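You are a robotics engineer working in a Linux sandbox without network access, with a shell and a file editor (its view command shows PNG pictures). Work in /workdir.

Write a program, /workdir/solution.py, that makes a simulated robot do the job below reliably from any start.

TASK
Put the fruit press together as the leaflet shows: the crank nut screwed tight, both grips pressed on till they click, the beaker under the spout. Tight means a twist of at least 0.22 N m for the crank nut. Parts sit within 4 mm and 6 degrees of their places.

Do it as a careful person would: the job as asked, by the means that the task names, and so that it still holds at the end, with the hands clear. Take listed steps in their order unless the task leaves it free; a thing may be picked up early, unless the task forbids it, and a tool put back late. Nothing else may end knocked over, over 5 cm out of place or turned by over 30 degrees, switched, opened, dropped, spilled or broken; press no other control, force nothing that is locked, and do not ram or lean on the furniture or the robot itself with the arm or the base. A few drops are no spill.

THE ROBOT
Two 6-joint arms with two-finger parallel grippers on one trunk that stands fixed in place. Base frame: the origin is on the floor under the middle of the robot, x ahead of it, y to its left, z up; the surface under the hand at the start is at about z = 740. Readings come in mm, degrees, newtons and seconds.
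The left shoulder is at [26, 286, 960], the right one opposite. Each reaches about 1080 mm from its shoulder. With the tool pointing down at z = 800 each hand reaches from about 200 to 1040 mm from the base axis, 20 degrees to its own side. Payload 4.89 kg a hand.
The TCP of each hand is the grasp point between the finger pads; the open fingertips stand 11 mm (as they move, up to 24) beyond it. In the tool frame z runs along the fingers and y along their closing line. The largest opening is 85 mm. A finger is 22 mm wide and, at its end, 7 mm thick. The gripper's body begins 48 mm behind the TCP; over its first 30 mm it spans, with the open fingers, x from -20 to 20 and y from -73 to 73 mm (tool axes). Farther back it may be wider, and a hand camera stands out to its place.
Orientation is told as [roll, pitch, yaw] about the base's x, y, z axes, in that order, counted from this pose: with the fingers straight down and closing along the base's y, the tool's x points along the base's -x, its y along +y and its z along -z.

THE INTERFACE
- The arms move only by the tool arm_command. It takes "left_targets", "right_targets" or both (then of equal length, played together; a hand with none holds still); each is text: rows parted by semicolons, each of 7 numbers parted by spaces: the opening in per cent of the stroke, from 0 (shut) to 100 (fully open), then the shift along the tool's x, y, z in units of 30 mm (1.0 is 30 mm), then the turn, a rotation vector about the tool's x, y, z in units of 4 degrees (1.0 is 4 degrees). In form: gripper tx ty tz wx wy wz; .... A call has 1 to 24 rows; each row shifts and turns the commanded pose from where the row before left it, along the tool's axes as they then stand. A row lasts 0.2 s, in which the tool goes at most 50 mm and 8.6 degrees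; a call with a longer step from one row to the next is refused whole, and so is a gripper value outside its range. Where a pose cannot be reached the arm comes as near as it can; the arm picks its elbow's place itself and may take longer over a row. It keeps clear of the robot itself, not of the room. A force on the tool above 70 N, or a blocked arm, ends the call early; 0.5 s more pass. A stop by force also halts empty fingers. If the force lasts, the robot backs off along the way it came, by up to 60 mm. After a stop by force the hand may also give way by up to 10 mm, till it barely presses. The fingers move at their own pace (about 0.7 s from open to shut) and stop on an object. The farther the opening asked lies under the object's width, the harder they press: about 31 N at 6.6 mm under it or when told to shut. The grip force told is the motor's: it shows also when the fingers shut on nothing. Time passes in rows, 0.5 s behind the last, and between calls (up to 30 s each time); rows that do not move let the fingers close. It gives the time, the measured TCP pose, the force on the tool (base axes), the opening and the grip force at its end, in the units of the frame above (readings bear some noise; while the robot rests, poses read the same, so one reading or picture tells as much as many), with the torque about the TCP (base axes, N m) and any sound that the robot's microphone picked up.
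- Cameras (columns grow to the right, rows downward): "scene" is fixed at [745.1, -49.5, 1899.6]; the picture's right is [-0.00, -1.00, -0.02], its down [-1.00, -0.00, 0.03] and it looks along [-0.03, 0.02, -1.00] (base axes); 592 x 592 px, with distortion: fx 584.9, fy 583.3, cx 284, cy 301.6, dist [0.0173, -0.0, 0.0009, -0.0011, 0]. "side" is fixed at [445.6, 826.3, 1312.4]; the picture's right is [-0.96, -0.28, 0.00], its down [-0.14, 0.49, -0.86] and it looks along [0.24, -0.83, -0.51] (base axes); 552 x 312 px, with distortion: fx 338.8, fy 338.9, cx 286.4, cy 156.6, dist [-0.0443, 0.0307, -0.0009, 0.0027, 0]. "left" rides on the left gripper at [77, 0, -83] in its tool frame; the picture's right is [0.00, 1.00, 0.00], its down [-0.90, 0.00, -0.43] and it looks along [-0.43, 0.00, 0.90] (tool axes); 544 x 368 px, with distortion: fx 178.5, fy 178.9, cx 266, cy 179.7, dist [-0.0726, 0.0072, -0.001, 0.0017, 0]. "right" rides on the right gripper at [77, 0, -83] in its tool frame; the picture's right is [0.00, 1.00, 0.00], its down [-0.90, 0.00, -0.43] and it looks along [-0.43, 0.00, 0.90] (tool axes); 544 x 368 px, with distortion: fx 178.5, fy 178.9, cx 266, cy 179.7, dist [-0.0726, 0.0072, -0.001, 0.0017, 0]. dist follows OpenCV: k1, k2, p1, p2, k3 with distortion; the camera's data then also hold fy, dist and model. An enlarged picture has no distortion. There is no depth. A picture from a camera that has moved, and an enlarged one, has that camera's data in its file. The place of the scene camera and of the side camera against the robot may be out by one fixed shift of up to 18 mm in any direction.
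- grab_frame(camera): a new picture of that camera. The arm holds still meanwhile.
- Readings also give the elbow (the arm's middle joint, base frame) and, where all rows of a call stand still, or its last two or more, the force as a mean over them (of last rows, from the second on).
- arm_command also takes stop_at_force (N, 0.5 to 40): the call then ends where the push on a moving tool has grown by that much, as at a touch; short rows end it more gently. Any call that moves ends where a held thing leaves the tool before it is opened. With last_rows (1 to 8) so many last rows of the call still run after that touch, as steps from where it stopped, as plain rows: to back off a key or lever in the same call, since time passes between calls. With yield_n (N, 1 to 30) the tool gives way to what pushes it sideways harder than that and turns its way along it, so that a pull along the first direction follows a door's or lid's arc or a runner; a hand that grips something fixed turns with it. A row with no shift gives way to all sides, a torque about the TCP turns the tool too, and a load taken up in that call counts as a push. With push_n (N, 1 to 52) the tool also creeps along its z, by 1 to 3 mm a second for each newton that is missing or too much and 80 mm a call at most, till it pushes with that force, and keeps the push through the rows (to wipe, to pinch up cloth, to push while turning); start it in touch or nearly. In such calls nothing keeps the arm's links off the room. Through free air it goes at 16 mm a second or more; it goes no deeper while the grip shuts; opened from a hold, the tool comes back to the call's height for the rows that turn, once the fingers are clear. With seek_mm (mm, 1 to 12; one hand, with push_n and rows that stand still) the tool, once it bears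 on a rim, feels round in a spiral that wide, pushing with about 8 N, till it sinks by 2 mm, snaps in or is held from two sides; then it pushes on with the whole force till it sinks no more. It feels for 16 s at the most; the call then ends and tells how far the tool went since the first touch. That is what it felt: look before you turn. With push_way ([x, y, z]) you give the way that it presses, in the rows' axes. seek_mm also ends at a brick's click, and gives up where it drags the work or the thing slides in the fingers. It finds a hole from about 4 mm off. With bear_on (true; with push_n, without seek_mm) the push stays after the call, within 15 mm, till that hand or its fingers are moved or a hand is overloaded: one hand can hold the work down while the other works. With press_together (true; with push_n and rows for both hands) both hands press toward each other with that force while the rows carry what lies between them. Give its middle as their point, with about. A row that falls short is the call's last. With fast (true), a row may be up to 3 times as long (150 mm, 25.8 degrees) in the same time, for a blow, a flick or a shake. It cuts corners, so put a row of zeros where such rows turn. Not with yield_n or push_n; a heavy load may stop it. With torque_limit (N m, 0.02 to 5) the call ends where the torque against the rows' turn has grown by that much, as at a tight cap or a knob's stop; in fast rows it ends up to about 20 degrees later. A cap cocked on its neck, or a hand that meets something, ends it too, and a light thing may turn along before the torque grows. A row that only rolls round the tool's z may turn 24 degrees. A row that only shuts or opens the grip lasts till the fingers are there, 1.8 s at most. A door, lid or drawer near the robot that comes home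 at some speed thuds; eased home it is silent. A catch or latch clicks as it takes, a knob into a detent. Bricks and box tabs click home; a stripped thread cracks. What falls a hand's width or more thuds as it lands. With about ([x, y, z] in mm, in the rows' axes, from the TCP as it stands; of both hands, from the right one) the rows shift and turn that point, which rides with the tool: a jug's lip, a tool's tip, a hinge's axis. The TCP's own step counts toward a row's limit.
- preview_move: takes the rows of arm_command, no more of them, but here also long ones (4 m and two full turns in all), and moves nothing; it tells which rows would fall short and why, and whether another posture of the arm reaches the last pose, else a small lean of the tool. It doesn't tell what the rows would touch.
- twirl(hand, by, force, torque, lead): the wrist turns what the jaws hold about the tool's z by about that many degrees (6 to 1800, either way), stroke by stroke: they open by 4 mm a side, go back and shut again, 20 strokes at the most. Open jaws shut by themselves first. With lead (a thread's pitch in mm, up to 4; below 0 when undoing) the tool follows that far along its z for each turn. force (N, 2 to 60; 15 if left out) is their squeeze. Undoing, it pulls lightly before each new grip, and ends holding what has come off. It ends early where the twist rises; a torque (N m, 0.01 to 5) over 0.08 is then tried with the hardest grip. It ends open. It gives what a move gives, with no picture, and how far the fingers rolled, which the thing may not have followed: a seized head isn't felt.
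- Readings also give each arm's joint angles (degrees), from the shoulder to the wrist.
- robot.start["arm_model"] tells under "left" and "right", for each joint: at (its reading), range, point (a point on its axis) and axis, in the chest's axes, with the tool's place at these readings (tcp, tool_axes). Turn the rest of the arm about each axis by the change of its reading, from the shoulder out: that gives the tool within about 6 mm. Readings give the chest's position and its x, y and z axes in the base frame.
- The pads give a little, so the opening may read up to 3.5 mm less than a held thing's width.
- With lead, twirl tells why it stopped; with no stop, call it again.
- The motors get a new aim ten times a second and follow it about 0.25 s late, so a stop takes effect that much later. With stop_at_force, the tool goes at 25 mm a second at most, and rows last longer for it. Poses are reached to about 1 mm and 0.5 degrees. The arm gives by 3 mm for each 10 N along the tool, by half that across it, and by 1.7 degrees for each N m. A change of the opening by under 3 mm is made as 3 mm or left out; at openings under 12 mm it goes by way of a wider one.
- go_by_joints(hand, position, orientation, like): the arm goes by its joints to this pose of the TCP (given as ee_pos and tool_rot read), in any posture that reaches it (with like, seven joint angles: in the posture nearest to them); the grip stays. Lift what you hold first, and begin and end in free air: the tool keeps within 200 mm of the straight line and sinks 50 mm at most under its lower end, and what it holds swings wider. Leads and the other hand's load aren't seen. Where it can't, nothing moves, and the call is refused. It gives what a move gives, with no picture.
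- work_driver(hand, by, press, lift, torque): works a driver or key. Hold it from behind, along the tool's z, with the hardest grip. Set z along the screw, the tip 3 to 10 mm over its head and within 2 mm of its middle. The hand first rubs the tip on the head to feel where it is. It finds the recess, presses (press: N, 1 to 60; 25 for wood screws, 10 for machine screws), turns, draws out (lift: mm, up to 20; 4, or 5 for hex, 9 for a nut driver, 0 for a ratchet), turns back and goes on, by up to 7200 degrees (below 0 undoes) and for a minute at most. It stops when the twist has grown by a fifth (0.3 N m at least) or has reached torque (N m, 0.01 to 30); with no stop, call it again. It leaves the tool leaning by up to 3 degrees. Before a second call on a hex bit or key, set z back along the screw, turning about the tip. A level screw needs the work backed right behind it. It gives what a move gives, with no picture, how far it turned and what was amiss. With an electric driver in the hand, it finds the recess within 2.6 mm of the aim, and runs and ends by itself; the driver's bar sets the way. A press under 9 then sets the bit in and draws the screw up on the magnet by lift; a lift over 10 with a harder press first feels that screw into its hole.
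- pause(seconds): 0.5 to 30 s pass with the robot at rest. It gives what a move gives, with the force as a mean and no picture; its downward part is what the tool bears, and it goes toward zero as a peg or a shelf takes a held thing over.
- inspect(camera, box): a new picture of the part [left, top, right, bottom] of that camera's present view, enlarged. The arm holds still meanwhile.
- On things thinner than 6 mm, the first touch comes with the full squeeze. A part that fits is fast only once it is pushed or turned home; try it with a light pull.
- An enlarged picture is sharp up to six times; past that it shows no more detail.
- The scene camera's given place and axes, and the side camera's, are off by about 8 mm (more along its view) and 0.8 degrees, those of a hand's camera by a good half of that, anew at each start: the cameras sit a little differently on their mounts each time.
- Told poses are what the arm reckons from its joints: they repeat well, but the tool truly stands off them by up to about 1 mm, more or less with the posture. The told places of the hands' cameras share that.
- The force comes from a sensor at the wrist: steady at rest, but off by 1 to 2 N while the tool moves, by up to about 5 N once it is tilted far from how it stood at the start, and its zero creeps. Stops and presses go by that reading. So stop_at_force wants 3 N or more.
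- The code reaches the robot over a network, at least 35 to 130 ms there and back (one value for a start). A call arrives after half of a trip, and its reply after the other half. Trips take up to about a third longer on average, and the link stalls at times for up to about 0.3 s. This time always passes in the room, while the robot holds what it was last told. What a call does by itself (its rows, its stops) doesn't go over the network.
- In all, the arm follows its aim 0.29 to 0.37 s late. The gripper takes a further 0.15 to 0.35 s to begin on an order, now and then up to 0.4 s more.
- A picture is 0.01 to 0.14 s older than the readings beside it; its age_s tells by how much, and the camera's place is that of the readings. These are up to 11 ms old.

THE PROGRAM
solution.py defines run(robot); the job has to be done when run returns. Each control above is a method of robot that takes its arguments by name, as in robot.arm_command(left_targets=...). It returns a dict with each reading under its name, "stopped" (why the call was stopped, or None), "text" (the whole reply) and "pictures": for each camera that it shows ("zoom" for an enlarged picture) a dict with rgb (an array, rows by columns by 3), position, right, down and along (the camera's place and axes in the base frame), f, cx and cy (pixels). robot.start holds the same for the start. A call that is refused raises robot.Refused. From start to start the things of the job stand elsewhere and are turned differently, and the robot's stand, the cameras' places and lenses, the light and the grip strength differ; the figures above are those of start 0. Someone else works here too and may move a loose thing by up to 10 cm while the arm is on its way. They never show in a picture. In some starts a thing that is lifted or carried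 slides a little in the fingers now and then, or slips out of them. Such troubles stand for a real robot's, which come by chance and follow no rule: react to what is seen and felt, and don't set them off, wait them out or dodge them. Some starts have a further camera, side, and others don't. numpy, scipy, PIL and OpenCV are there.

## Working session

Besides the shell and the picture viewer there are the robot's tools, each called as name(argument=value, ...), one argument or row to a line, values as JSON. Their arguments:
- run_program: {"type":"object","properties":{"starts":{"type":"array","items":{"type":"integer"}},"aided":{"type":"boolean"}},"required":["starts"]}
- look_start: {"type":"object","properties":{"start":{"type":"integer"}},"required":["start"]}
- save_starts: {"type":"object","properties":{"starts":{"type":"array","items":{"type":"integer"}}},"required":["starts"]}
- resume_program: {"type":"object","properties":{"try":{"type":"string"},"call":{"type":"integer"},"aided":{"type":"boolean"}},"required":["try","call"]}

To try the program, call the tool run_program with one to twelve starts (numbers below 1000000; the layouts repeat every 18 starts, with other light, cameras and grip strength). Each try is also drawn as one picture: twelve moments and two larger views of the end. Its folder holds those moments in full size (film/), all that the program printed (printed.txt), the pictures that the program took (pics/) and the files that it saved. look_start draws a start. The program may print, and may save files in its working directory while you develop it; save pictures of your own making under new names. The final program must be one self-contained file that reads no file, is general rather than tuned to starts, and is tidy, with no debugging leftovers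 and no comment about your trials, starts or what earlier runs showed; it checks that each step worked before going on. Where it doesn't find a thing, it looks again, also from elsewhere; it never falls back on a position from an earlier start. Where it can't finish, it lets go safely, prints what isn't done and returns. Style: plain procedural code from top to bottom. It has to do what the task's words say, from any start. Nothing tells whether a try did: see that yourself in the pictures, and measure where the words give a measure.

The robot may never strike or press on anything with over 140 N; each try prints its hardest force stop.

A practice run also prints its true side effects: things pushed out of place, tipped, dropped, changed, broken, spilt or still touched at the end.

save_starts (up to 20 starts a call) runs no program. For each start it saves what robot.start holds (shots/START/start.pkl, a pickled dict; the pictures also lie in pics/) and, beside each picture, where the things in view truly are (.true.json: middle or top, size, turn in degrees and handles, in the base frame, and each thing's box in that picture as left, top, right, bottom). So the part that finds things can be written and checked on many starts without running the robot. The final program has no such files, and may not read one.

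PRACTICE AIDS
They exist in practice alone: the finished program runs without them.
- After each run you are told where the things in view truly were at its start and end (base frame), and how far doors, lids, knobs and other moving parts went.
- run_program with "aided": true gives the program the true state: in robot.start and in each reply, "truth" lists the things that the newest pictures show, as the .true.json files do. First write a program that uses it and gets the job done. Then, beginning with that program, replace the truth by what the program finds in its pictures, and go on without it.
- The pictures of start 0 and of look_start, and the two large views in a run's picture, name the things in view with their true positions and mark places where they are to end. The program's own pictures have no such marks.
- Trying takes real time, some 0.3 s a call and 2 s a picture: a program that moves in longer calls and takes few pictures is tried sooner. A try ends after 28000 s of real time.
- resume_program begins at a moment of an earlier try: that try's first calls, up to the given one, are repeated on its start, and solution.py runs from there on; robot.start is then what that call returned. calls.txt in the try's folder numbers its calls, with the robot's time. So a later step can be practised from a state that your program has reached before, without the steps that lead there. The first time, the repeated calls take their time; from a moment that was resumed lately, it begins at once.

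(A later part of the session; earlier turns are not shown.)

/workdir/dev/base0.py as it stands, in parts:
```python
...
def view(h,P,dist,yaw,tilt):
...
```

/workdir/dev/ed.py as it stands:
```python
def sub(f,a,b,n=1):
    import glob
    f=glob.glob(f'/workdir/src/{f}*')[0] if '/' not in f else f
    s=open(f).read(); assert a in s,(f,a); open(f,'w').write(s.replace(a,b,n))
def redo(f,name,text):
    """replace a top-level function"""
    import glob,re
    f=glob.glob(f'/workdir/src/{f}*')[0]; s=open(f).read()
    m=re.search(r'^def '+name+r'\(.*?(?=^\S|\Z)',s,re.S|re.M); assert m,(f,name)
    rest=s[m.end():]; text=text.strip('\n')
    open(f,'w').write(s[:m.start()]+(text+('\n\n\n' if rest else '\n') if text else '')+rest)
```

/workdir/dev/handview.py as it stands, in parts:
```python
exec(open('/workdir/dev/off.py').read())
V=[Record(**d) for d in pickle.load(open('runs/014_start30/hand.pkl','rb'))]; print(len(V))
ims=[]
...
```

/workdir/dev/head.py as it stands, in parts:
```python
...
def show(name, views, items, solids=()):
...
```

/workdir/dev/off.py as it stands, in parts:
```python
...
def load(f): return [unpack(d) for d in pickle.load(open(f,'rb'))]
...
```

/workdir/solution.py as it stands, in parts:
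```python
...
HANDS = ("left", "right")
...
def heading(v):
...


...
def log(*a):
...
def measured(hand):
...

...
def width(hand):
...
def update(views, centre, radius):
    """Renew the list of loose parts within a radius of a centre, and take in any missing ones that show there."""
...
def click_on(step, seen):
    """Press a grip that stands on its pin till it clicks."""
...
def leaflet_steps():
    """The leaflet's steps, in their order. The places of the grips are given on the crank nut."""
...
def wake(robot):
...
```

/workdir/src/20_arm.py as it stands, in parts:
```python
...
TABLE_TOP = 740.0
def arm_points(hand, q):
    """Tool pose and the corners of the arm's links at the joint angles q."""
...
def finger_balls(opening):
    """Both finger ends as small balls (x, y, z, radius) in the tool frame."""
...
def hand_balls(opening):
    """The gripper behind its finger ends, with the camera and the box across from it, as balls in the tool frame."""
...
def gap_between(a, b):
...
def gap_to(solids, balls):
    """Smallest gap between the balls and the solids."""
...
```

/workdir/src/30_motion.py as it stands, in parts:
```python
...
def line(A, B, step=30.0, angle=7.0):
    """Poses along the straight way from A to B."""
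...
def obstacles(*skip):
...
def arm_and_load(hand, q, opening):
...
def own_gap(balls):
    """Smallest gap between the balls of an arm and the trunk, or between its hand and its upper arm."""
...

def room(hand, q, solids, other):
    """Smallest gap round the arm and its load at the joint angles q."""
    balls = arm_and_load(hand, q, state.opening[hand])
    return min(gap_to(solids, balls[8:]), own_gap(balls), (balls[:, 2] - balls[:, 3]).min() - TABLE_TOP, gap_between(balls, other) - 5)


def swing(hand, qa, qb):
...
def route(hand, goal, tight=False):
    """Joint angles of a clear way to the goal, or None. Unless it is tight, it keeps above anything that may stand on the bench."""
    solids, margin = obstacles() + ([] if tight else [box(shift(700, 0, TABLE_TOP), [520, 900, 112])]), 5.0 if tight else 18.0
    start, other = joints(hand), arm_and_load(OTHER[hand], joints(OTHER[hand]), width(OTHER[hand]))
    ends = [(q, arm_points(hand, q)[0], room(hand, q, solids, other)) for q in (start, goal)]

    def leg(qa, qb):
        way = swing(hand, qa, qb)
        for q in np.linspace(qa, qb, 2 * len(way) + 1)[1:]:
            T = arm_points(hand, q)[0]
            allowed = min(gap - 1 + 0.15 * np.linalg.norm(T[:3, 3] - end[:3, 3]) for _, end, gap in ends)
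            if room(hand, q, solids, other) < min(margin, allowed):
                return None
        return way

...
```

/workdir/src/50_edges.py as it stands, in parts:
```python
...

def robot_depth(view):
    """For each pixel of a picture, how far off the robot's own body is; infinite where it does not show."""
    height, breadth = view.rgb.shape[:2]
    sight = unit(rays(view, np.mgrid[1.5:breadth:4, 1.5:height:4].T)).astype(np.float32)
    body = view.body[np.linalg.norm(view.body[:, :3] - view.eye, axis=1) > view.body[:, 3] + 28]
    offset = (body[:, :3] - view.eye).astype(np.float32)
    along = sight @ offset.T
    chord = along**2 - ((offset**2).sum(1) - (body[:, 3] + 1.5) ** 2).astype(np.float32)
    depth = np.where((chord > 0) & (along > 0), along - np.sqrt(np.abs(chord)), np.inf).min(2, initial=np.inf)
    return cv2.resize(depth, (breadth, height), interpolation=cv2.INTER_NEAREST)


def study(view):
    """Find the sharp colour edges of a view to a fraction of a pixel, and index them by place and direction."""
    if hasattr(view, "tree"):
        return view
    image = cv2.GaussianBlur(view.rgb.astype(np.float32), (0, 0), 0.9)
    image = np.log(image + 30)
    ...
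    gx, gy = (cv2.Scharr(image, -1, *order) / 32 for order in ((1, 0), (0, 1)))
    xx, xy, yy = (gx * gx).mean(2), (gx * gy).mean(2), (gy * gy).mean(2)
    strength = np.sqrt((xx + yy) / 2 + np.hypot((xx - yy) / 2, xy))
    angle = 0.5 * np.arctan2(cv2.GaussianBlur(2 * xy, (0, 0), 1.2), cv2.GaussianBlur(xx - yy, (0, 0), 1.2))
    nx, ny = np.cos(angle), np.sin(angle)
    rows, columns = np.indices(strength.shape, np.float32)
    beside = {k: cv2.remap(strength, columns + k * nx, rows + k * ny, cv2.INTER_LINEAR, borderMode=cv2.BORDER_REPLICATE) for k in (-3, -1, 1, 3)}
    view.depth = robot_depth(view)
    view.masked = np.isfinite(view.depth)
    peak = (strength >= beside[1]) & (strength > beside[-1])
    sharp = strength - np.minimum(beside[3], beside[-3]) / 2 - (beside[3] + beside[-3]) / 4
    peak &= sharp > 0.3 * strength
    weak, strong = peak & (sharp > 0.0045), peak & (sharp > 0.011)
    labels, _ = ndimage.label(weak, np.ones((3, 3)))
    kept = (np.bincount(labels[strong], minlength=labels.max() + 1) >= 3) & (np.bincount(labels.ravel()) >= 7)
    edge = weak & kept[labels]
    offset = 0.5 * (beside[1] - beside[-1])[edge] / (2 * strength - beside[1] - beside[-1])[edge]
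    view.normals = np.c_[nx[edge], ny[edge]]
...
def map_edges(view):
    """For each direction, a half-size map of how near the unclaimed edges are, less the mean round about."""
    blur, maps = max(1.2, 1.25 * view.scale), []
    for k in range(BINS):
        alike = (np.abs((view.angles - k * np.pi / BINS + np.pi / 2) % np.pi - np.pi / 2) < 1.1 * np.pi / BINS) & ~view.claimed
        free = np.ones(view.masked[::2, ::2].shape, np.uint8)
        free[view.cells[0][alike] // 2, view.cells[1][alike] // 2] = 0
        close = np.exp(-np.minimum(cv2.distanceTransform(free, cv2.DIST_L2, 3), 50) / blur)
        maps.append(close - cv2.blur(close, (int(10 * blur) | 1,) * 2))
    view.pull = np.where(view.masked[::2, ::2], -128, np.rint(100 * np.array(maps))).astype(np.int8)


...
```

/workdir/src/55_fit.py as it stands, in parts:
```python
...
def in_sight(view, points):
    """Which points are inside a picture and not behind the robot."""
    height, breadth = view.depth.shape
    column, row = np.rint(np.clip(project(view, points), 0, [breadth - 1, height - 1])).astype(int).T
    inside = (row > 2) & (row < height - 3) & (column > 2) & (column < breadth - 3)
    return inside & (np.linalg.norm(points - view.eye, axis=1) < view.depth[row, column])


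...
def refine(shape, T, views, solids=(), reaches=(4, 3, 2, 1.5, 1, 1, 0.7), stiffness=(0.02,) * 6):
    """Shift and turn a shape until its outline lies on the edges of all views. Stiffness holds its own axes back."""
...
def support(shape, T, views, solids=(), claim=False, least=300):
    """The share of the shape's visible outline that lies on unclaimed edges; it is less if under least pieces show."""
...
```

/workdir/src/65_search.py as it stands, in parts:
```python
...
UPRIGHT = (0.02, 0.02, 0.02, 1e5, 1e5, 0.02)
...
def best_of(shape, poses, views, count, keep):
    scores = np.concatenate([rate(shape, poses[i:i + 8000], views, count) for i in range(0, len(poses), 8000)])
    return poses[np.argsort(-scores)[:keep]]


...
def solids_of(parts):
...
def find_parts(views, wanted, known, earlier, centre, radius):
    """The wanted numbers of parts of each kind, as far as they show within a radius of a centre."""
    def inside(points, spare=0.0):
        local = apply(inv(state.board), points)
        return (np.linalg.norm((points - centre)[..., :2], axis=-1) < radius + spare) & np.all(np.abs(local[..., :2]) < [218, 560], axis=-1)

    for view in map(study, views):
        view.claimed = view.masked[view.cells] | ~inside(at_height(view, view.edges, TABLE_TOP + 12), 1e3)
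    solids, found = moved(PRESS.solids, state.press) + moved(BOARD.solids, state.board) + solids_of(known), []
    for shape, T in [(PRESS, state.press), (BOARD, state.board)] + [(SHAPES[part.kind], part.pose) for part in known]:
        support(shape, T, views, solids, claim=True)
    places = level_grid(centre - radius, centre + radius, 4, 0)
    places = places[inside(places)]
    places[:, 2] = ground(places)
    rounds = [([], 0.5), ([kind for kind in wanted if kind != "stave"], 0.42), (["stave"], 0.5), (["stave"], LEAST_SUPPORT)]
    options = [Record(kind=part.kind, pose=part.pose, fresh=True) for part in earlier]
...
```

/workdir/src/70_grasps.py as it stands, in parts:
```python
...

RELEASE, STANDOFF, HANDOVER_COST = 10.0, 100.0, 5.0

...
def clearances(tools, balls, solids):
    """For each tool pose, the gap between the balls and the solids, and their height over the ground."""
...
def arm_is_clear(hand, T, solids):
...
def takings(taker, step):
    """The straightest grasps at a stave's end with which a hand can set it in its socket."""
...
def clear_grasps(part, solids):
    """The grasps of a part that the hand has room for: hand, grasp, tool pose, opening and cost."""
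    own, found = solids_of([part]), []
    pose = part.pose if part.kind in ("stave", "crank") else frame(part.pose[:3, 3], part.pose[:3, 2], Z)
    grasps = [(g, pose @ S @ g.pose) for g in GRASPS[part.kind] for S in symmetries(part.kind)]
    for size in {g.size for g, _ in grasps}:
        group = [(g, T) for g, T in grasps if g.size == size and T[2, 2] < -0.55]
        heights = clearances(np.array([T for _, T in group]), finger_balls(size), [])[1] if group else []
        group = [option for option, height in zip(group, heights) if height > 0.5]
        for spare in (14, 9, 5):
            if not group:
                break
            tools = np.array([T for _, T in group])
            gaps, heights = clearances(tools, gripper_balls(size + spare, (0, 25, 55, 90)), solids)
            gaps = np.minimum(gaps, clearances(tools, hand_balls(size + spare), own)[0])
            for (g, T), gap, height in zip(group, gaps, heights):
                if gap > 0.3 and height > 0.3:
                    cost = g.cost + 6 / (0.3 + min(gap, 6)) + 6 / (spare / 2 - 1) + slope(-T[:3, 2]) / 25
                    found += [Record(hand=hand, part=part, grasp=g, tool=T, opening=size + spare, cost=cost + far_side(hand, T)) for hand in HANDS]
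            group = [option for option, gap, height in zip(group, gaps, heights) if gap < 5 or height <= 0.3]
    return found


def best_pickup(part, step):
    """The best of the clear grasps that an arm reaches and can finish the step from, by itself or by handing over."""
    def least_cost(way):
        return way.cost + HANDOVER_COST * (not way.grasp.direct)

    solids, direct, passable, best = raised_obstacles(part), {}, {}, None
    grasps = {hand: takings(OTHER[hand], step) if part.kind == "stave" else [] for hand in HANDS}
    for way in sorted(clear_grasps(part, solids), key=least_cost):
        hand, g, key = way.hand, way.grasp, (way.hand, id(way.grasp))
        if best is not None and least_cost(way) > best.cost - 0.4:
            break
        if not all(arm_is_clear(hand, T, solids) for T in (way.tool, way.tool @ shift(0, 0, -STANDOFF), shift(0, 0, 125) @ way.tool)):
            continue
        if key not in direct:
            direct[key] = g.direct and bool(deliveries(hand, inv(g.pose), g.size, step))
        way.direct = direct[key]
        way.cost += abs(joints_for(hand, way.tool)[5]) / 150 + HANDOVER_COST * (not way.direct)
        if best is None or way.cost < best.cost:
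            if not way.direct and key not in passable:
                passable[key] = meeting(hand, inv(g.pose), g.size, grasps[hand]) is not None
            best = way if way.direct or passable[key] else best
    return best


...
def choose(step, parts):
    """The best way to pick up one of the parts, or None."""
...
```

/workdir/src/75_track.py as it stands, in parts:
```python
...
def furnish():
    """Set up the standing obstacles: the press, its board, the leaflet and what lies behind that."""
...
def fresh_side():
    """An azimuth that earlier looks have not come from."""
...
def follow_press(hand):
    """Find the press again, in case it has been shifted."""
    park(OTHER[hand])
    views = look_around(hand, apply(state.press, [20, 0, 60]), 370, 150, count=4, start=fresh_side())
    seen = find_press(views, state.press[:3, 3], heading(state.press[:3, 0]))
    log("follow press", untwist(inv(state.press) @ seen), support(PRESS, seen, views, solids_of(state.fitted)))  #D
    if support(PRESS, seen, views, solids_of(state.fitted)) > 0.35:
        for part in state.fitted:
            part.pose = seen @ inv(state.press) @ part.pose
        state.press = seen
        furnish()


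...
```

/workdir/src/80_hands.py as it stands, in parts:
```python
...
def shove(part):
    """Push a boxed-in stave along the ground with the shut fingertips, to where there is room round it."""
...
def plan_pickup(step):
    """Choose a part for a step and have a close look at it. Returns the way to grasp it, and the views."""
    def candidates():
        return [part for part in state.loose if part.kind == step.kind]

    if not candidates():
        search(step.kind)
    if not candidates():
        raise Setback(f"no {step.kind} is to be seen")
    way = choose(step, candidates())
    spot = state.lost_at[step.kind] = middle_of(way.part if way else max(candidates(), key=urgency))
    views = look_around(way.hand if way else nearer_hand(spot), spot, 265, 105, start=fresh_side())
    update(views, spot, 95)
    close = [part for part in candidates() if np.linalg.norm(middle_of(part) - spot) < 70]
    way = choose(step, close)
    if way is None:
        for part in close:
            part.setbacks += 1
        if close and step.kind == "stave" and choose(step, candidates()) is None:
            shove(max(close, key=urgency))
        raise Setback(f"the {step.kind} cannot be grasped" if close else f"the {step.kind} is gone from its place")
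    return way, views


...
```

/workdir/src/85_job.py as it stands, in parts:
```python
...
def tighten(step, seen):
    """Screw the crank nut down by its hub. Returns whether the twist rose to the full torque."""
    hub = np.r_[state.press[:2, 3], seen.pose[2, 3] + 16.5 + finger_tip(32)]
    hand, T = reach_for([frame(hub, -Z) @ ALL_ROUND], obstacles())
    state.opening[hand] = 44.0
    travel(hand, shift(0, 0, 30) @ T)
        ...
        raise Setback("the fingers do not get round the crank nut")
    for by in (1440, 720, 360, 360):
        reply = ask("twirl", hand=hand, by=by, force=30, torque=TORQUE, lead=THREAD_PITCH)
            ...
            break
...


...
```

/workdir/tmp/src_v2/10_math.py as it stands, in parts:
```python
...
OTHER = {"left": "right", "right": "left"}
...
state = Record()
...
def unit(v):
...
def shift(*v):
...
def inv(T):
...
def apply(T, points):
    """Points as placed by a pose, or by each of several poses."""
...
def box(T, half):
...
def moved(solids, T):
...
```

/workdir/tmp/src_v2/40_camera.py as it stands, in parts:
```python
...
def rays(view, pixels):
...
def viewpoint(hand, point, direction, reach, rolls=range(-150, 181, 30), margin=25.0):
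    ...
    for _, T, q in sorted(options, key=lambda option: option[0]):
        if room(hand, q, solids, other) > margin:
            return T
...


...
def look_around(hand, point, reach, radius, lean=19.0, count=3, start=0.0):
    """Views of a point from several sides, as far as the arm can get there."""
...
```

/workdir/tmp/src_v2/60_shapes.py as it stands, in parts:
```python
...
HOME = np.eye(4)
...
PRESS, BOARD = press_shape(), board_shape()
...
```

```bash
cd /workdir && export OMP_NUM_THREADS=1 && sed -i 's/014_start30/015_start18/' dev/handview.py && python dev/handview.py 0 1 2 3; grep -n "cost 2[6-9]\|cost 18" -A6 runs/013_start*/log.txt | cut -c1-190 | head -60; sed -n '/^1130#/,/^14[0-9][0-9]#/p' runs/013_start18/log.txt | head -0; grep -n "#73[0-9] \|#74[0-9] \|#72[5-9] " runs/013_start19/log.txt | cut -c1-220
```

```text
1
runs/013_start18/log.txt:191:1266#536 pick stave left [647.4 245.8 756.9] size 31 45 cost 27.3 tilt 40 False
runs/013_start18/log.txt-192-1277#539   last look 0.73 0.2 66
runs/013_start18/log.txt-193-1282#541   shut 6.4 26.9 [15.9, -5.2, 1.1]
runs/013_start18/log.txt-194-1284#542 SETBACK the fingers did not close on the stave
runs/013_start18/log.txt-195-1301#549 update [647.5 245.8 756.9] 95 3 1 st76
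runs/013_start18/log.txt:196:1301#549 pick stave left [636.8 246.4 756.9] size 31 45 cost 29.5 tilt 40 False
runs/013_start18/log.txt-197-1312#552   last look 0.75 0.2 52
runs/013_start18/log.txt-198-1315#553   feel left 11.4 [-0.9, -3.2, 0.4] [  0.8  -0.2 -11.4  -0.1  -0.1   0.1]
runs/013_start18/log.txt-199-1315#553 SETBACK the fingers met something on their way in
runs/013_start18/log.txt-200-1331#560 update [636.8 246.3 757. ] 95 3 1 st73
runs/013_start18/log.txt-201-1331#560 shove left [641.1 180.  778.8] [  3.4 133.4   0. ] [ 0.  0. -1.] -90 8.9
runs/013_start18/log.txt-202-1357#564 SETBACK the stave cannot be grasped
--
runs/013_start19/log.txt:192:1164#516 pick stave left [567.7 518.9 752.3] size 31 36 cost 18.5 tilt 34 False
runs/013_start19/log.txt-193-1171#519   last look 0.73 0.3 66
runs/013_start19/log.txt-194-1176#521   shut 0.0 24.7 [0.7, 5.5, 5.6]
runs/013_start19/log.txt-195-1178#522 SETBACK the fingers did not close on the stave
runs/013_start19/log.txt-196-1189#529 update [567.7 518.9 752.2] 95 3 1 st43
runs/013_start19/log.txt:197:1189#529 pick stave left [567.8 517.1 752.2] size 31 36 cost 26.9 tilt 39 False
runs/013_start19/log.txt-198-1198#532   last look 0.46 0.6 56
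runs/013_start19/log.txt-199-1203#534   shut 30.8 31.0 [0.2, -0.2, -0.3]
runs/013_start19/log.txt-200-1226#542   held left stave [74. 73. 59. 62. 56.] [ 1.   0.6 -0.2 -0.  -0.6  0.1] 1.1
runs/013_start19/log.txt-201-1234#545   taken 10.1 [0.9, -0.4, -0.9] [0.19, 0.01, 0.28]
runs/013_start19/log.txt-202-1252#552   anchor left [ 0.6 -0.5  0.8  0.1] 0.54 257
runs/013_start19/log.txt-203-1252#554   anchor right [-0.1  0.3  0.4  0. ] 0.4 335
289:1748#726   feel right 6.9 [0.6, 1.7, 1.0] [ 4.7  0.4 -5.   0.1  0.2  0. ]
290:1748#726   set True 0.9 [0.6, 1.7, 1.0]
291:1752#730   anchor left [ 0.7 -0.2  0.7  0.1] 0.55 185
292:1752#732   anchor right [-0.1 -0.  -0.4  0.4] 0.39 198
293:1752#732   sight grip [50. 51.] [-0.3  0.2 -0.1  0.7  0.1 -1.1]
294:1762#735   feel right 15.3 [-0.3, 0.1, 0.3] [ -0.2   0.6 -15.3   0.2  -0.2  -0.1]
295:1762#736     reply arm_command ['heard: snap'] ['stopped', 'text', 'heard', 'pictures']
296:1764#736   pressed 14 0.2 [-0.2, -0.1, 13.1] 0
297:1766#739   anchor left [ 0.8 -0.   1.   0.1] 0.57 185
298:1766#741   anchor right [-0.4 -0.  -0.1  0. ] 0.41 198
299:1766#741   sight grip [58. 58.] [-0.  -0.2  0.4  0.5 -0.2  0.7]
300:1766#741 STEP 19 cpu 260
301:1783#747 update [758.5 271.5 772.1] 95 3 1 be52
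302:1783#747 pick beaker left [758.  271.4 773.2] size 45 59 cost 2.8 tilt 19 TrueTraceback (most recent call last):
  File "/workdir/dev/handview.py", line 5, in <module>
    v=V[k]; im=cv2.resize(v.rgb,None,fx=1.3,fy=1.3,interpolation=cv2.INTER_CUBIC); im=(255*(im/255)**.6).astype(np.uint8)
      ~^^^
IndexError: list index out of range
```

View /workdir/tmp/a.png

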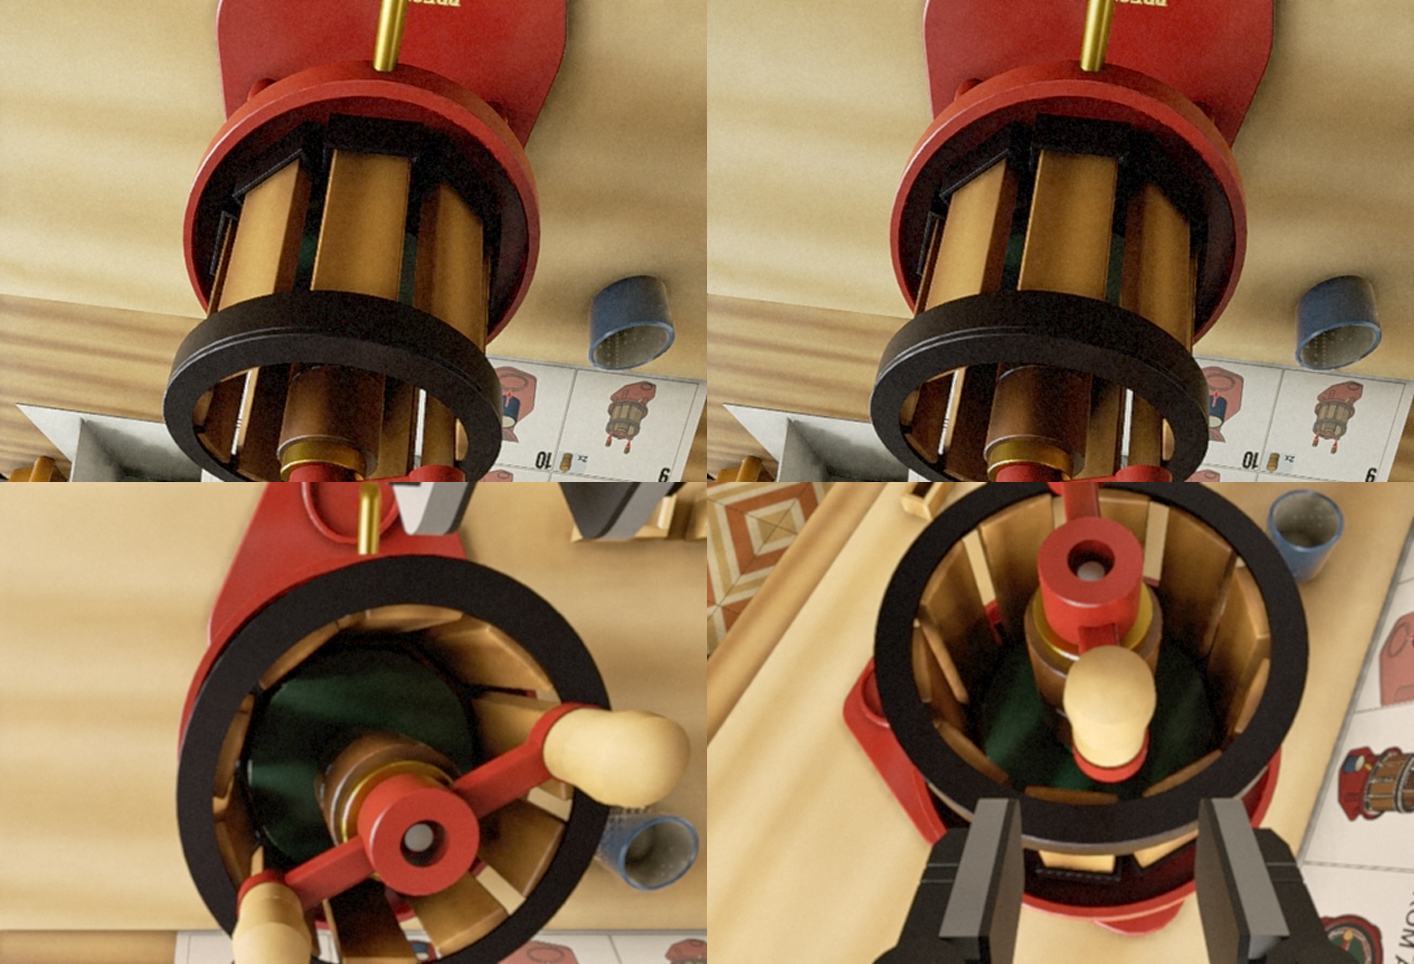

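```bash
cd /workdir && export OMP_NUM_THREADS=1 && python dev/handview.py 0; cat dev/head.py; cat dev/build.py
```

```text
1

import pickle, time, os, glob
np.set_printoptions(precision=1, suppress=True, linewidth=200)
def log(*a):
    t = state.reading["time"] if hasattr(state, "reading") else 0
    with open("log.txt", "a") as f: print(f"{t:.0f}#{getattr(state,'calls',0)}", *a, file=f)
def brief(parts): return " ".join(f"{p.kind[:2]}{100*p.score:.0f}" for p in parts)
def show(name, views, items, solids=()):
    ims = []
    for v in views:
        im = v.rgb.copy(); study(v); im[v.masked] = im[v.masked] * 0.8 + [0, 0, 40]
        for sh, T in items:
            o = visible(sh, T, v, solids)
            if not len(o): continue
            for p, e in zip(project(v, apply(T, o[:, :3])), misfits(v, T, o, 2.5)[1]):
                cv2.circle(im, tuple(np.rint(p * 16).astype(int)), 20, (0, 255, 255) if abs(e) < 1.5 else (255, 0, 255), -1, cv2.LINE_AA, 4)
        ims.append(cv2.resize(im, (544, 368)))
    if ims: cv2.imwrite(f"v{state.calls:04d}_{name}.jpg", np.hstack(ims)[:, :, ::-1])
def dump(number):
    state.number = number
    log("STEP", number, "cpu", round(time.process_time()))
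    pickle.dump({k: v for k, v in vars(state).items() if k not in ("robot", "reading", "trouble")} | {"time": state.reading["time"]}, open(f"state{number:02d}.pkl", "wb"))
def resumed(robot, left):
    if not RESUME: return False
    for f in sorted(glob.glob(RESUME)):
        d = pickle.load(open(f, "rb"))
        if abs(d["time"] - robot.start["time"]) < 3 and all(np.linalg.norm(d["aim"][h][:3, 3] - robot.start[h + "_ee_pos"]) < 3 for h in HANDS):
            vars(state).update(d); state.robot, state.reading = robot, robot.start; log("resumed", f); del left[:state.number]; return True
    raise SystemExit("no state")
def skipped(number):
    return SKIP and 4 <= number <= 14 and any(abs(state.press[0, 3] - x) < 10 for x in SKIP)
import glob,sys,re
args=dict(a.split('=') for a in sys.argv[1:] if '=' in a)
final='final' in sys.argv
out=''
for f in sorted(glob.glob('/workdir/src/*.py')):
    s=open(f).read()
    if final: s=''.join(l for l in s.splitlines(True) if not l.rstrip().endswith('#D'))
    if final: s=s.replace('#F ','')
    out+=('\n\n' if out else '')+s.strip('\n')+'\n'
    if f.endswith('10_math.py') and not final: out+=open('/workdir/dev/head.py').read()+f"SKIP=[{args.get('skip','')}]\nSTOP={args.get('stop',99)}\nRESUME={args.get('resume','')!r}\n"
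if not final: out+='''
_run = run
def run(robot):
    try: _run(robot)
    except Exception:
        import traceback; log("CRASH", traceback.format_exc()); print("CRASH")
    log("END cpu", round(time.process_time()))
'''
compile(out,'s','exec'); open('/workdir/solution.py','w').write(out); print(len(out.splitlines()),'lines')
```

View /workdir/tmp/a.png

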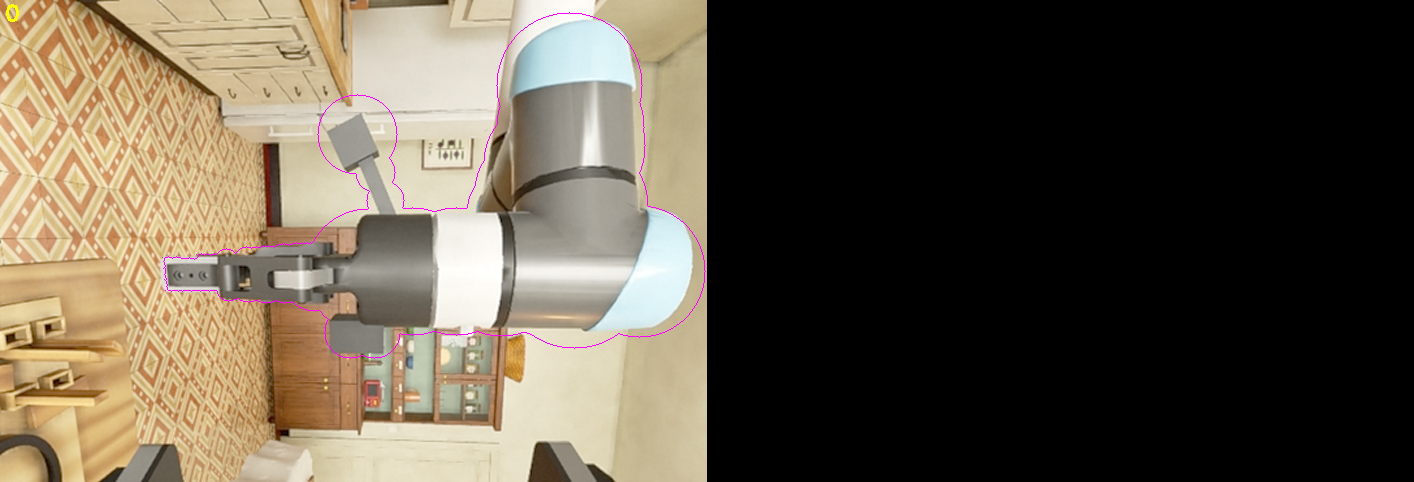

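```bash
cd /workdir && cat > tmp/e.py <<'EOF'
exec(open('dev/ed.py').read())
redo('50','robot_depth','''
def robot_depth(view):
    """For each block of 4 x 4 pixels of a picture, how far off the robot's own body is; infinite where it does not show."""
    height, breadth = view.rgb.shape[:2]
    body = view.body[np.linalg.norm(view.body[:, :3] - view.eye, axis=1) > view.body[:, 3] + 28]
    offset, depth = body[:, :3] - view.eye, []
    tangent = (offset**2).sum(1) - (body[:, 3] + 1.5) ** 2
    for sight in unit(rays(view, np.mgrid[1.5:breadth + 1.5:4, 1.5:height + 1.5:4].T)):
        along = sight @ offset.T
        chord = along**2 - tangent
        depth.append(np.where((chord > 0) & (along > 0), along - np.sqrt(np.abs(chord)), np.inf).min(1, initial=np.inf))
    return np.array(depth, np.float32)


def masked(view, rows, columns):
    return np.isfinite(view.depth[rows // 4, columns // 4])
''')
sub('50','''    view.masked = np.isfinite(view.depth)
''','')
sub('50','''    blur, maps = max(1.2, 1.25 * view.scale), []
''','''    blur, maps = max(1.2, 1.25 * view.scale), []
    covered = masked(view, *np.indices(view.rgb.shape[:2])[:, ::2, ::2])
''')
sub('50','np.ones(view.masked[::2, ::2].shape, np.uint8)','np.ones(covered.shape, np.uint8)')
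sub('50','np.where(view.masked[::2, ::2], -128','np.where(covered, -128')
sub('55','height, breadth = view.depth.shape','height, breadth = view.rgb.shape[:2]')
sub('55','view.depth[row, column]','view.depth[row // 4, column // 4]')
sub('65','view.masked[view.cells]','masked(view, *view.cells)')
sub('/workdir/dev/head.py','im[v.masked] = im[v.masked] * 0.8 + [0, 0, 40]','m = masked(v, *np.indices(im.shape[:2])); im[m] = im[m] * 0.8 + [0, 0, 40]')
sub('65','poses[i:i + 8000], views, count) for i in range(0, len(poses), 8000)','poses[i:i + 4000], views, count) for i in range(0, len(poses), 4000)')

redo('30','room','''
def room(hand, q, solids, other):
    """The smallest gaps of the arm and its load at the joint angles q: to the solids, to the robot itself and to the table."""
    balls = arm_and_load(hand, q, state.opening[hand])
    return np.array([gap_to(solids, balls[8:]), own_gap(balls), gap_between(balls, other) - 5, (balls[:, 2] - balls[:, 3]).min() - TABLE_TOP])
''')
sub('30','''    solids, margin = obstacles() + ([] if tight else [box(shift(700, 0, TABLE_TOP), [520, 900, 112])]), 5.0 if tight else 18.0
''','''    solids, margins = obstacles(), np.array([5.0, 5, 5, 5] if tight else [18.0, 18, 18, 130])
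''')
sub('30','''            allowed = min(gap - 1 + 0.15 * np.linalg.norm(T[:3, 3] - end[:3, 3]) for _, end, gap in ends)
            if room(hand, q, solids, other) < min(margin, allowed):
''','''            allowed = np.min([gaps - 1 + 0.15 * np.linalg.norm(T[:3, 3] - end[:3, 3]) for end, gaps in ends], axis=0)
            if np.any(room(hand, q, solids, other) < np.minimum(margins, allowed)):
''')
sub('30','ends = [(q, arm_points(hand, q)[0], room','ends = [(arm_points(hand, q)[0], room')
sub('40','if room(hand, q, solids, other) > margin:','if room(hand, q, solids, other).min() > margin:')

sub('70','''        heights = clearances(np.array([T for _, T in group]), finger_balls(size), [])[1] if group else []
        group = [option for option, height in zip(group, heights) if height > 0.5]
''','''        shut = clearances(np.array([T for _, T in group]), finger_balls(size), solids) if group else []
        group = [option for option, gap, height in zip(group, *shut) if gap > 0.3 and height > 0.5]
''')
sub('70','''        if not all(arm_is_clear(hand, T, solids) for T in (way.tool, way.tool @ shift(0, 0, -STANDOFF), shift(0, 0, 125) @ way.tool)):
            continue
''','''        path = line(way.tool @ shift(0, 0, -STANDOFF), way.tool, 20) + line(way.tool, shift(0, 0, 125) @ way.tool, 20)
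        if not all(arm_is_clear(hand, T, solids) for T in (way.tool, path[0], path[-1])):
            continue
        if clearances(np.array(path), hand_balls(way.opening), standing)[0].min() < 4:
            continue
''')
sub('70','''    grasps = {hand: takings(OTHER[hand], step)''','''    standing = moved(PRESS.solids, state.press) + solids_of(state.fitted)
    grasps = {hand: takings(OTHER[hand], step)''')
sub('70','''        if best is not None and least_cost(way) > best.cost - 0.4:
''','''        if least_cost(way) > (best.cost - 0.4 if best else DEAREST_GRASP + 4 * max(part.setbacks, 0)):
''')
sub('70','RELEASE, STANDOFF, HANDOVER_COST = 10.0, 100.0, 5.0','RELEASE, STANDOFF, HANDOVER_COST, DEAREST_GRASP = 10.0, 100.0, 5.0, 22.0')
sub('80','''        for part in close:
            part.setbacks += 1
        if close and step.kind == "stave" and choose(step, candidates()) is None:
            shove(max(close, key=urgency))
''','''        boxed_in = close and step.kind == "stave" and choose(step, candidates()) is None
        for part in close:
            part.setbacks += 1
        if boxed_in:
            shove(max(close, key=urgency))
''')
sub('75','''    views = look_around(hand, apply(state.press, [20, 0, 60]), 370, 150, count=4, start=fresh_side())''','''    views = look_around(hand, apply(state.press, [20, 0, 60]), 400, 200, count=4, start=fresh_side())''')
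sub('75','''        state.press = seen
        furnish()
''','''        boards = [refine(BOARD, T @ state.board, views, stiffness=UPRIGHT) for T in (HOME, seen @ inv(state.press))]
        state.press, state.board = seen, max(boards, key=lambda T: support(BOARD, T, views))
        furnish()
''')
sub('75','"""Find the press again, in case it has been shifted."""','"""Find the press and its board again, in case they have been shifted."""')
sub('85','for by in (1440, 720, 360, 360):','for by in (1440, 720, 360, 360, 360):')
EOF
python tmp/e.py && grep -n "masked\|\.depth" dev/*.py | head; export OMP_NUM_THREADS=1; python dev/build.py && python tmp/m.py; cat dev/t5.py
```

```text
dev/head.py:11:        im = v.rgb.copy(); study(v); m = masked(v, *np.indices(im.shape[:2])); im[m] = im[m] * 0.8 + [0, 0, 40]
dev/off.py:38:    im=(study(v).rgb*0.8).astype(np.uint8); im[v.masked]//=2; im[v.masked,2]+=60; im[v.cells]=(0,255,255); return im
2094 lines
import 87 84 1
42 (592, 592, 3) 262
load 118 118 1
calib 201 199 7
study 274 275 10
{'rgb': (1026, dtype('uint8')), 'depth': (85, dtype('float32')), 'normals': (135, dtype('float32')), 'edges': (135, dtype('float32')), 'angles': (67, dtype('float32')), 'pull': (1026, dtype('int8'))}
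bench 275 275 11
disc 315 272 15
plate 315 256 17
block 315 280 18
hoop 329 254 21
washer 329 279 22
crank 329 279 26
grip 329 279 31
beaker 329 279 32
stave 329 317 38
update 329 317 43
20
exec(open('/workdir/dev/off.py').read())
class Stop(Exception): pass
def travel(hand,T): raise Stop
def log(*a): out.append(' '.join(map(str,a)))
for i in map(int,sys.argv[1:]):
    scene(i); out=[]; t=time.time()
    for st in leaflet_steps():
        if st.kind=='grip': st.place=inv(state.press)@[p for p in state.fitted if p.kind=='crank'][0].pose@turn(Z,20*i)@st.place
        c=[p for p in state.loose if p.kind==st.kind]; w=choose(st,c)
        if w is None:
            p=max(c,key=urgency); out.append(st.kind[:2]+'!'+str((middle_of(p)-state.press[:3,3]).round().astype(int).tolist())+str(len(c)))
            if st.kind=='stave':
                try: shove(p); out.append('NOSHOVE')
                except Stop: p.pose=shove_plans(p)[0].motion@p.pose; w=choose(st,[p])
        if w: p=w.part; out.append(f"{st.kind[:2].replace('st','')}{w.hand[0]}{'' if w.direct else '+'}{'c' if st.kind=='stave' and w.grasp.size==32 else ''}{w.cost+5*urgency(p):.0f}")
        else: out.append('FAIL')
        state.loose=[q for q in state.loose if q is not p]; state.fitted.append(Record(kind=st.kind,pose=state.press@st.place))
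    print(i,f'{time.time()-t:.0f}s',*out,flush=True)
```

```bash
cd /workdir && export OMP_NUM_THREADS=1 && sed -i 's/p.pose=shove_plans(p)\[0\].motion@p.pose/p.pose=shove_plans(p)[0].pose/' dev/t5.py && sed -i 's/im\[v.masked\]\/\/=2; im\[v.masked,2\]+=60; //' dev/off.py && cp solution.py tmp/sol_t5.py && grep -n "solution\|src/" dev/off.py | head -3; python -c "
import json;d=json.load(open('shots/1/pics/000_scene.true.json'));print(type(d)); print(json.dumps(d)[:900])"; sed -n '728,740p' runs/013_start19/calls.txt | cut -c1-260; (python dev/t5.py 0 1 2 3 4 5 6 7 8 9 10 11 12 13 14 15 16 17 > tmp/t5.txt 2>&1 &)
```

```text
2:for _f in sorted(glob.glob('/workdir/src/[1-8]*.py')): exec(compile(open(_f).read(),_f,'exec'))
<class 'dict'>
{"time_s": 0.0, "things": [{"name": "drain disc", "centre": [745.0, -120.0, 762.0], "size": [108.0, 108.0, 20.0], "yaw": -90.0, "tilt": 0, "foot_top_z": [752.0, 772.0], "box": [217, 385, 276, 445]}, {"name": "pressing plate", "centre": [779.0, -285.0, 765.0], "size": [108.0, 108.0, 26.0], "yaw": -16.0, "tilt": 0, "foot_top_z": [752.0, 778.0], "box": [150, 452, 211, 515]}, {"name": "packing block", "centre": [638.0, -57.0, 770.0], "size": [48.0, 48.0, 36.0], "yaw": 86.0, "tilt": 0, "foot_top_z": [752.0, 788.0], "box": [228, 333, 255, 361]}, {"name": "packing block", "centre": [616.0, -138.0, 770.0], "size": [48.0, 48.0, 36.0], "yaw": 137.0, "tilt": 0, "foot_top_z": [752.0, 788.0], "box": [183, 348, 213, 375]}, {"name": "thrust washer", "centre": [585.0, -329.0, 757.0], "size": [40.0, 40.0, 10.0], "yaw": 105.0, "tilt": 0, "foot_top_z": [752.0, 762.0], "box": [90, 396, 114, 419]}, {"name": 
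728 1751.5 s arm_command
729 1751.9 s inspect
730 1752.5 s inspect
731 1753.2 s inspect
732 1753.7 s inspect
733 1758.9 s arm_command
734 1760.1 s arm_command
735 1762.0 s arm_command
736 1764.1 s arm_command
737 1766.1 s arm_command
738 1766.5 s inspect
739 1767.0 s inspect
740 1767.7 s inspect
```

```bash
cd /workdir && cat > dev/truthlog.py <<'EOF'
def tlog(tag):
    th = {}
    things = []
    for cam in ("left", "right", "scene"):
        r = state.robot.grab_frame(camera=cam)
        t = r.get("truth")
        t = t if isinstance(t, list) else (t or {}).get("things", [])
        for x in t:
            if not any(x["name"] == y["name"] and np.linalg.norm(np.subtract(x["centre"], y["centre"])) < 8 for y in things): things.append(x)
    c = state.press[:2, 3]
    st = sorted((round(heading(np.array(x["centre"][:2]) - c)), round(float(np.linalg.norm(x["centre"][:2] - c)), 1), x["tilt"]) for x in things if "stave" in x["name"] and np.linalg.norm(x["centre"][:2] - c) < 90)
    log("TRUTH", tag, " ".join(f"{a}:{r}/{t}" for a, r, t in st), [(x["name"][:6], np.round(x["centre"][:2] - c, 1).tolist(), x["centre"][2], x["tilt"]) for x in things if x["name"][:4] in ("hoop", "drai", "thru", "bask", "iron") or "hoop" in x["name"]])
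EOF
cat > tmp/exp_tail.py <<'EOF'

def run(robot):
  try:
    wake(robot)
    d = pickle.load(open("/workdir/runs/013_start19/state18.pkl", "rb"))
    for k in ("aim", "opening"): d.pop(k)
    vars(state).update(d); state.robot, state.reading = robot, robot.start
    state.opening = {h: width(h) for h in HANDS}; state.heard = ""
    step = leaflet_steps()[18]
    crank = next(part for part in state.fitted if part.kind == "crank")
    seen = Record(kind="grip", pose=crank.pose @ step.place)
    state.loose = [p for p in state.loose if p.kind != "grip"]
    tlog("start")
    global play
    _play = play
    def play(hand, poses, **o):
        n = 4 if not o else 24
        for i in range(0, len(poses), n):
            s = _play(hand, poses[i:i + n], **o)
            tlog(f"{hand} {len(poses)} {i} {o} {measured(hand)[:3,3]-state.press[:3,3]} {measured(hand)[:3,2]*10} {state.reading[hand+'_force']}")
            if s: return s
    click_on(step, seen)
  except Exception:
    import traceback; log("CRASH", traceback.format_exc()); print("CRASH")
EOF
cat tmp/solution_013.py dev/truthlog.py tmp/exp_tail.py > solution.py; python -c "
import ast;ast.parse(open('solution.py').read())"
```

```text
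(no output)
```

resume_program(
  try="013_start19",
  call=732,
  aided=true,
)

```text
start 19: the program ran to its end; ended at 1754 s after 0 calls; force stops 0; side effects: none; picture: runs/016_start19/film.png
truly, at the start (base frame, mm): drain disc middle [745.0, -120.0, 762.0], turned -90.0 degrees; pressing plate middle [779.0, -285.0, 765.0], turned -16.0 degrees; packing block middle [638.0, -57.0, 770.0], turned 86.0 degrees; packing block middle [616.0, -138.0, 770.0], turned 137.0 degrees; thrust washer middle [585.0, -329.0, 757.0], turned 105.0 degrees; oak stave middle [567.0, 518.0, 753.0], turned -89.0 degrees; oak stave middle [506.0, 348.0, 779.0], turned -90.0 degrees; oak stave middle [609.0, 261.0, 807.0], turned -18.0 degrees; oak stave middle [595.0, 233.0, 807.0], turned -90.0 degrees; oak stave middle [619.0, 328.0, 774.0], turned 102.0 degrees; oak stave middle [608.0, 436.0, 807.0], turned -141.0 degrees; oak stave middle [549.0, 355.0, 776.0], turned -12.0 degrees; oak stave middle [574.0, 306.0, 773.0], turned -78.0 degrees; oak stave middle [493.0, -2.0, 757.0], turned -137.0 degrees; oak stave middle [506.0, 46.0, 757.0], turned -134.0 degrees; iron hoop middle [725.0, 410.0, 761.0], turned -90.0 degrees
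truly, at the end (base frame, mm): drain disc middle [701.0, 80.0, 828.0], turned -134.0 degrees; pressing plate middle [701.0, 79.0, 851.0], turned 72.0 degrees; packing block middle [700.0, 79.0, 882.0], turned 116.0 degrees; packing block middle [700.0, 80.0, 918.0], turned -158.0 degrees; thrust washer middle [701.0, 79.0, 941.0], turned -130.0 degrees; oak stave middle [635.0, 80.0, 873.0], turned -90.0 degrees; oak stave middle [681.0, 18.0, 873.0], turned 162.0 degrees; oak stave middle [765.0, 80.0, 873.0], turned -90.0 degrees; oak stave middle [751.0, 117.0, 873.0], turned -54.0 degrees; oak stave middle [720.0, 18.0, 873.0], turned 18.0 degrees; oak stave middle [752.0, 41.0, 873.0], turned -126.0 degrees; oak stave middle [720.0, 141.0, 873.0], turned 162.0 degrees; oak stave middle [681.0, 141.0, 873.0], turned -162.0 degrees; oak stave middle [648.0, 118.0, 873.0], turned -126.0 degrees; oak stave middle [647.0, 42.0, 873.0], turned 126.0 degrees; iron hoop middle [700.0, 78.0, 922.0], turned -72.0 degrees
CRASH
```

```bash
cd /workdir; cat runs/016_start19/log.txt | tail -20; cat tmp/t5.txt
```

```text
1754#0 CRASH Traceback (most recent call last):
  File "solution.py", line 2098, in run
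    wake(robot)
    ~~~~^^^^^^^
  File "solution.py", line 2050, in wake
    state.mount = {hand: inv(measured(hand)) @ told_pose(robot.start["pictures"][hand]) for hand in HANDS}
                                                         ~~~~~~~~~~~~~~~~~~~~~~~^^^^^^
KeyError: 'left'

0 56s dir4 plr4 blr4 blr2 l4 l+7 l5 l+9 l+8 l+8 l+10 l+9 l+9 st![-152, 267, 6]1 shove left [651.04 313.86 779.26] [  -7.18 -168.96    0.  ] [ 0.  0. -1.] 90 8.8 l+8 hol2 war2 crr2 grr4 grr6 bel3
1 32s dir4 plr4 blr5 blr2 l+10 l2 l3 l+9 l+9 l+8 l+9 r+11 r+11 l+17 hol2 war2 crr2 grr4 grr4 bel3
2 41s dir4 plr4 blr5 blr2 l3 l3 l4 l+8 l+8 l+8 l+10 l+10 l+9 l+11 hol2 war2 crr2 grr5 grr9 bel3
3 47s dir4 plr4 blr5 blr2 l2 l2 l2 l+9 l+8 l+8 l+11 l+19 l+20 l+8 hol2 war4 crr2 grr4 grr4 bel3
4 44s dir4 plr4 blr5 blr5 l4 l3 l2 l2 l+8 l+8 l+8 l+9 l+8 l+10 hol2 war5 crl4 grr4 grr4 bel3
5 49s dir4 plr4 blr4 blr2 l2 l2 l+8 l+7 l+8 l+9 l+11 r+10 l+10 l+10 hol2 war4 crr2 grr4 grr5 bel3
6 61s dir4 plr4 blr5 blr5 l2 l2 l2 l+8 l+8 l+8 l+9 l+11 l+11 l+14 hol2 war5 crl8 grr4 grr7 bel3
7 53s dir4 plr4 blr5 blr5 l2 l2 l2 l2 l+8 r+9 r+9 l+9 l+12 l+c20 hol2 war5 crl9 grr4 grr4 bel3
8 40s dir4 plr4 blr5 blr5 l2 l2 l2 l+8 l+9 l+13 l+12 l+c12 l+18 st![-154, 363, 6]1 shove left [591.5  427.04 779.61] [ 2.31 38.73  0.  ] [ 0.  0. -1.] 90 9.8 l+9 hol2 war5 crl10 grr3 grr4 bel3
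9 58s dir4 plr3 blr5 blr2 l+9 l+10 l5 l+9 l+9 r+8 l+8 l+10 l+8 st![-238, 402, -1]1 shove left [215.23 366.29 767.57] [ -0.13 117.84   0.  ] [-0.64 -0.   -0.77] -90 9.3 l+10 hol2 war2 crr2 grr3 grr4 bel3
10 65s dir4 plr3 blr5 blr2 l2 l2 l+8 l+10 l+9 l+8 l+9 r+9 l+12 l+16 hol2 war4 crr2 grr4 grl19 bel3
11 43s dir4 plr4 blr5 blr2 l3 l+9 l+10 l+8 l+9 l+8 r+8 l+7 l+8 l+11 hol2 war5 crr2 grr4 grr4 bel3
12 65s dir4 plr4 blr5 blr2 l2 l3 l2 r+8 r+8 l+11 l+10 l+9 l+13 st![-152, 338, 5]1 shove left [391.19 302.71 778.65] [ 3.16 63.34  0.  ] [ 0.  0. -1.] -90 8.2 l+9 hol2 war2 crr2 grr3 grr5 bel3
13 40s dir4 plr3 blr5 blr2 l+9 l3 l2 l+8 r+8 l+8 l+8 l+9 l+11 l+c16 hol2 war2 crr2 grr4 grr4 bel3
14 88s dir4 plr4 blr5 blr2 l2 r+7 l+9 l+10 l+9 l+11 r+12 l+16 l+8 l+17 hol2 war5 crr2 grr9 grl18 bel3
15 28s dir4 plr4 blr5 blr2 l2 l2 l2 l+8 l+9 l+8 l+8 l+8 l+9 l+13 hol2 war6 crr2 grr4 grr4 bel3
16 31s dir4 plr4 blr5 blr2 l2 l2 l2 l2 l+8 l+8 l+9 l+c12 l+13 l+c18 hol2 war2 crr2 grr6 grr6 bel3
17 27s dir4 plr4 blr5 blr2 l+10 l2 l2 l2 l+8 r+9 l+8 l+8 l+9 st![-90, 321, 5]1 shove left [562.13 285.41 779.08] [ 4.97 88.38  0.  ] [ 0.  0. -1.] -90 6.8 l+8 hol2 war4 crr2 grr4 grr5 bel3
```

```bash
cd /workdir && python - <<'EOF'
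s=open('tmp/exp_tail.py').read()
s=s.replace("    wake(robot)\n","    state.robot=robot; r0=robot.pause(seconds=0.5)\n").replace("state.robot, state.reading = robot, robot.start","state.robot, state.reading = robot, r0; state.aim={h: measured(h) for h in HANDS}")
open('tmp/exp_tail.py','w').write(s)
EOF
cat tmp/solution_013.py dev/truthlog.py tmp/exp_tail.py > solution.py; python -c "
import ast;ast.parse(open('solution.py').read())"
```

```text
(no output)
```

resume_program(
  try="013_start19",
  call=732,
  aided=true,
)

```text
start 19: the program ran to its end; ended at 1773 s after 40 calls; force stops 0; side effects: none; picture: runs/017_start19/film.png
truly, at the start (base frame, mm): drain disc middle [745.0, -120.0, 762.0], turned -90.0 degrees; pressing plate middle [779.0, -285.0, 765.0], turned -16.0 degrees; packing block middle [638.0, -57.0, 770.0], turned 86.0 degrees; packing block middle [616.0, -138.0, 770.0], turned 137.0 degrees; thrust washer middle [585.0, -329.0, 757.0], turned 105.0 degrees; oak stave middle [567.0, 518.0, 753.0], turned -89.0 degrees; oak stave middle [506.0, 348.0, 779.0], turned -90.0 degrees; oak stave middle [609.0, 261.0, 807.0], turned -18.0 degrees; oak stave middle [595.0, 233.0, 807.0], turned -90.0 degrees; oak stave middle [619.0, 328.0, 774.0], turned 102.0 degrees; oak stave middle [608.0, 436.0, 807.0], turned -141.0 degrees; oak stave middle [549.0, 355.0, 776.0], turned -12.0 degrees; oak stave middle [574.0, 306.0, 773.0], turned -78.0 degrees; oak stave middle [493.0, -2.0, 757.0], turned -137.0 degrees; oak stave middle [506.0, 46.0, 757.0], turned -134.0 degrees; iron hoop middle [725.0, 410.0, 761.0], turned -90.0 degrees
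truly, at the end (base frame, mm): drain disc middle [701.0, 80.0, 828.0], turned -134.0 degrees; pressing plate middle [701.0, 79.0, 851.0], turned 72.0 degrees; packing block middle [700.0, 79.0, 882.0], turned 116.0 degrees; packing block middle [700.0, 80.0, 918.0], turned -158.0 degrees; thrust washer middle [701.0, 79.0, 941.0], turned -130.0 degrees; oak stave middle [635.0, 80.0, 873.0], turned -90.0 degrees; oak stave middle [681.0, 18.0, 873.0], turned 162.0 degrees; oak stave middle [765.0, 80.0, 873.0], turned -90.0 degrees; oak stave middle [751.0, 117.0, 873.0], turned -54.0 degrees; oak stave middle [720.0, 18.0, 873.0], turned 18.0 degrees; oak stave middle [752.0, 41.0, 873.0], turned -126.0 degrees; oak stave middle [720.0, 141.0, 873.0], turned 162.0 degrees; oak stave middle [681.0, 141.0, 873.0], turned -162.0 degrees; oak stave middle [648.0, 118.0, 873.0], turned -126.0 degrees; oak stave middle [647.0, 42.0, 873.0], turned 126.0 degrees; iron hoop middle [700.0, 78.0, 922.0], turned -72.0 degrees
```

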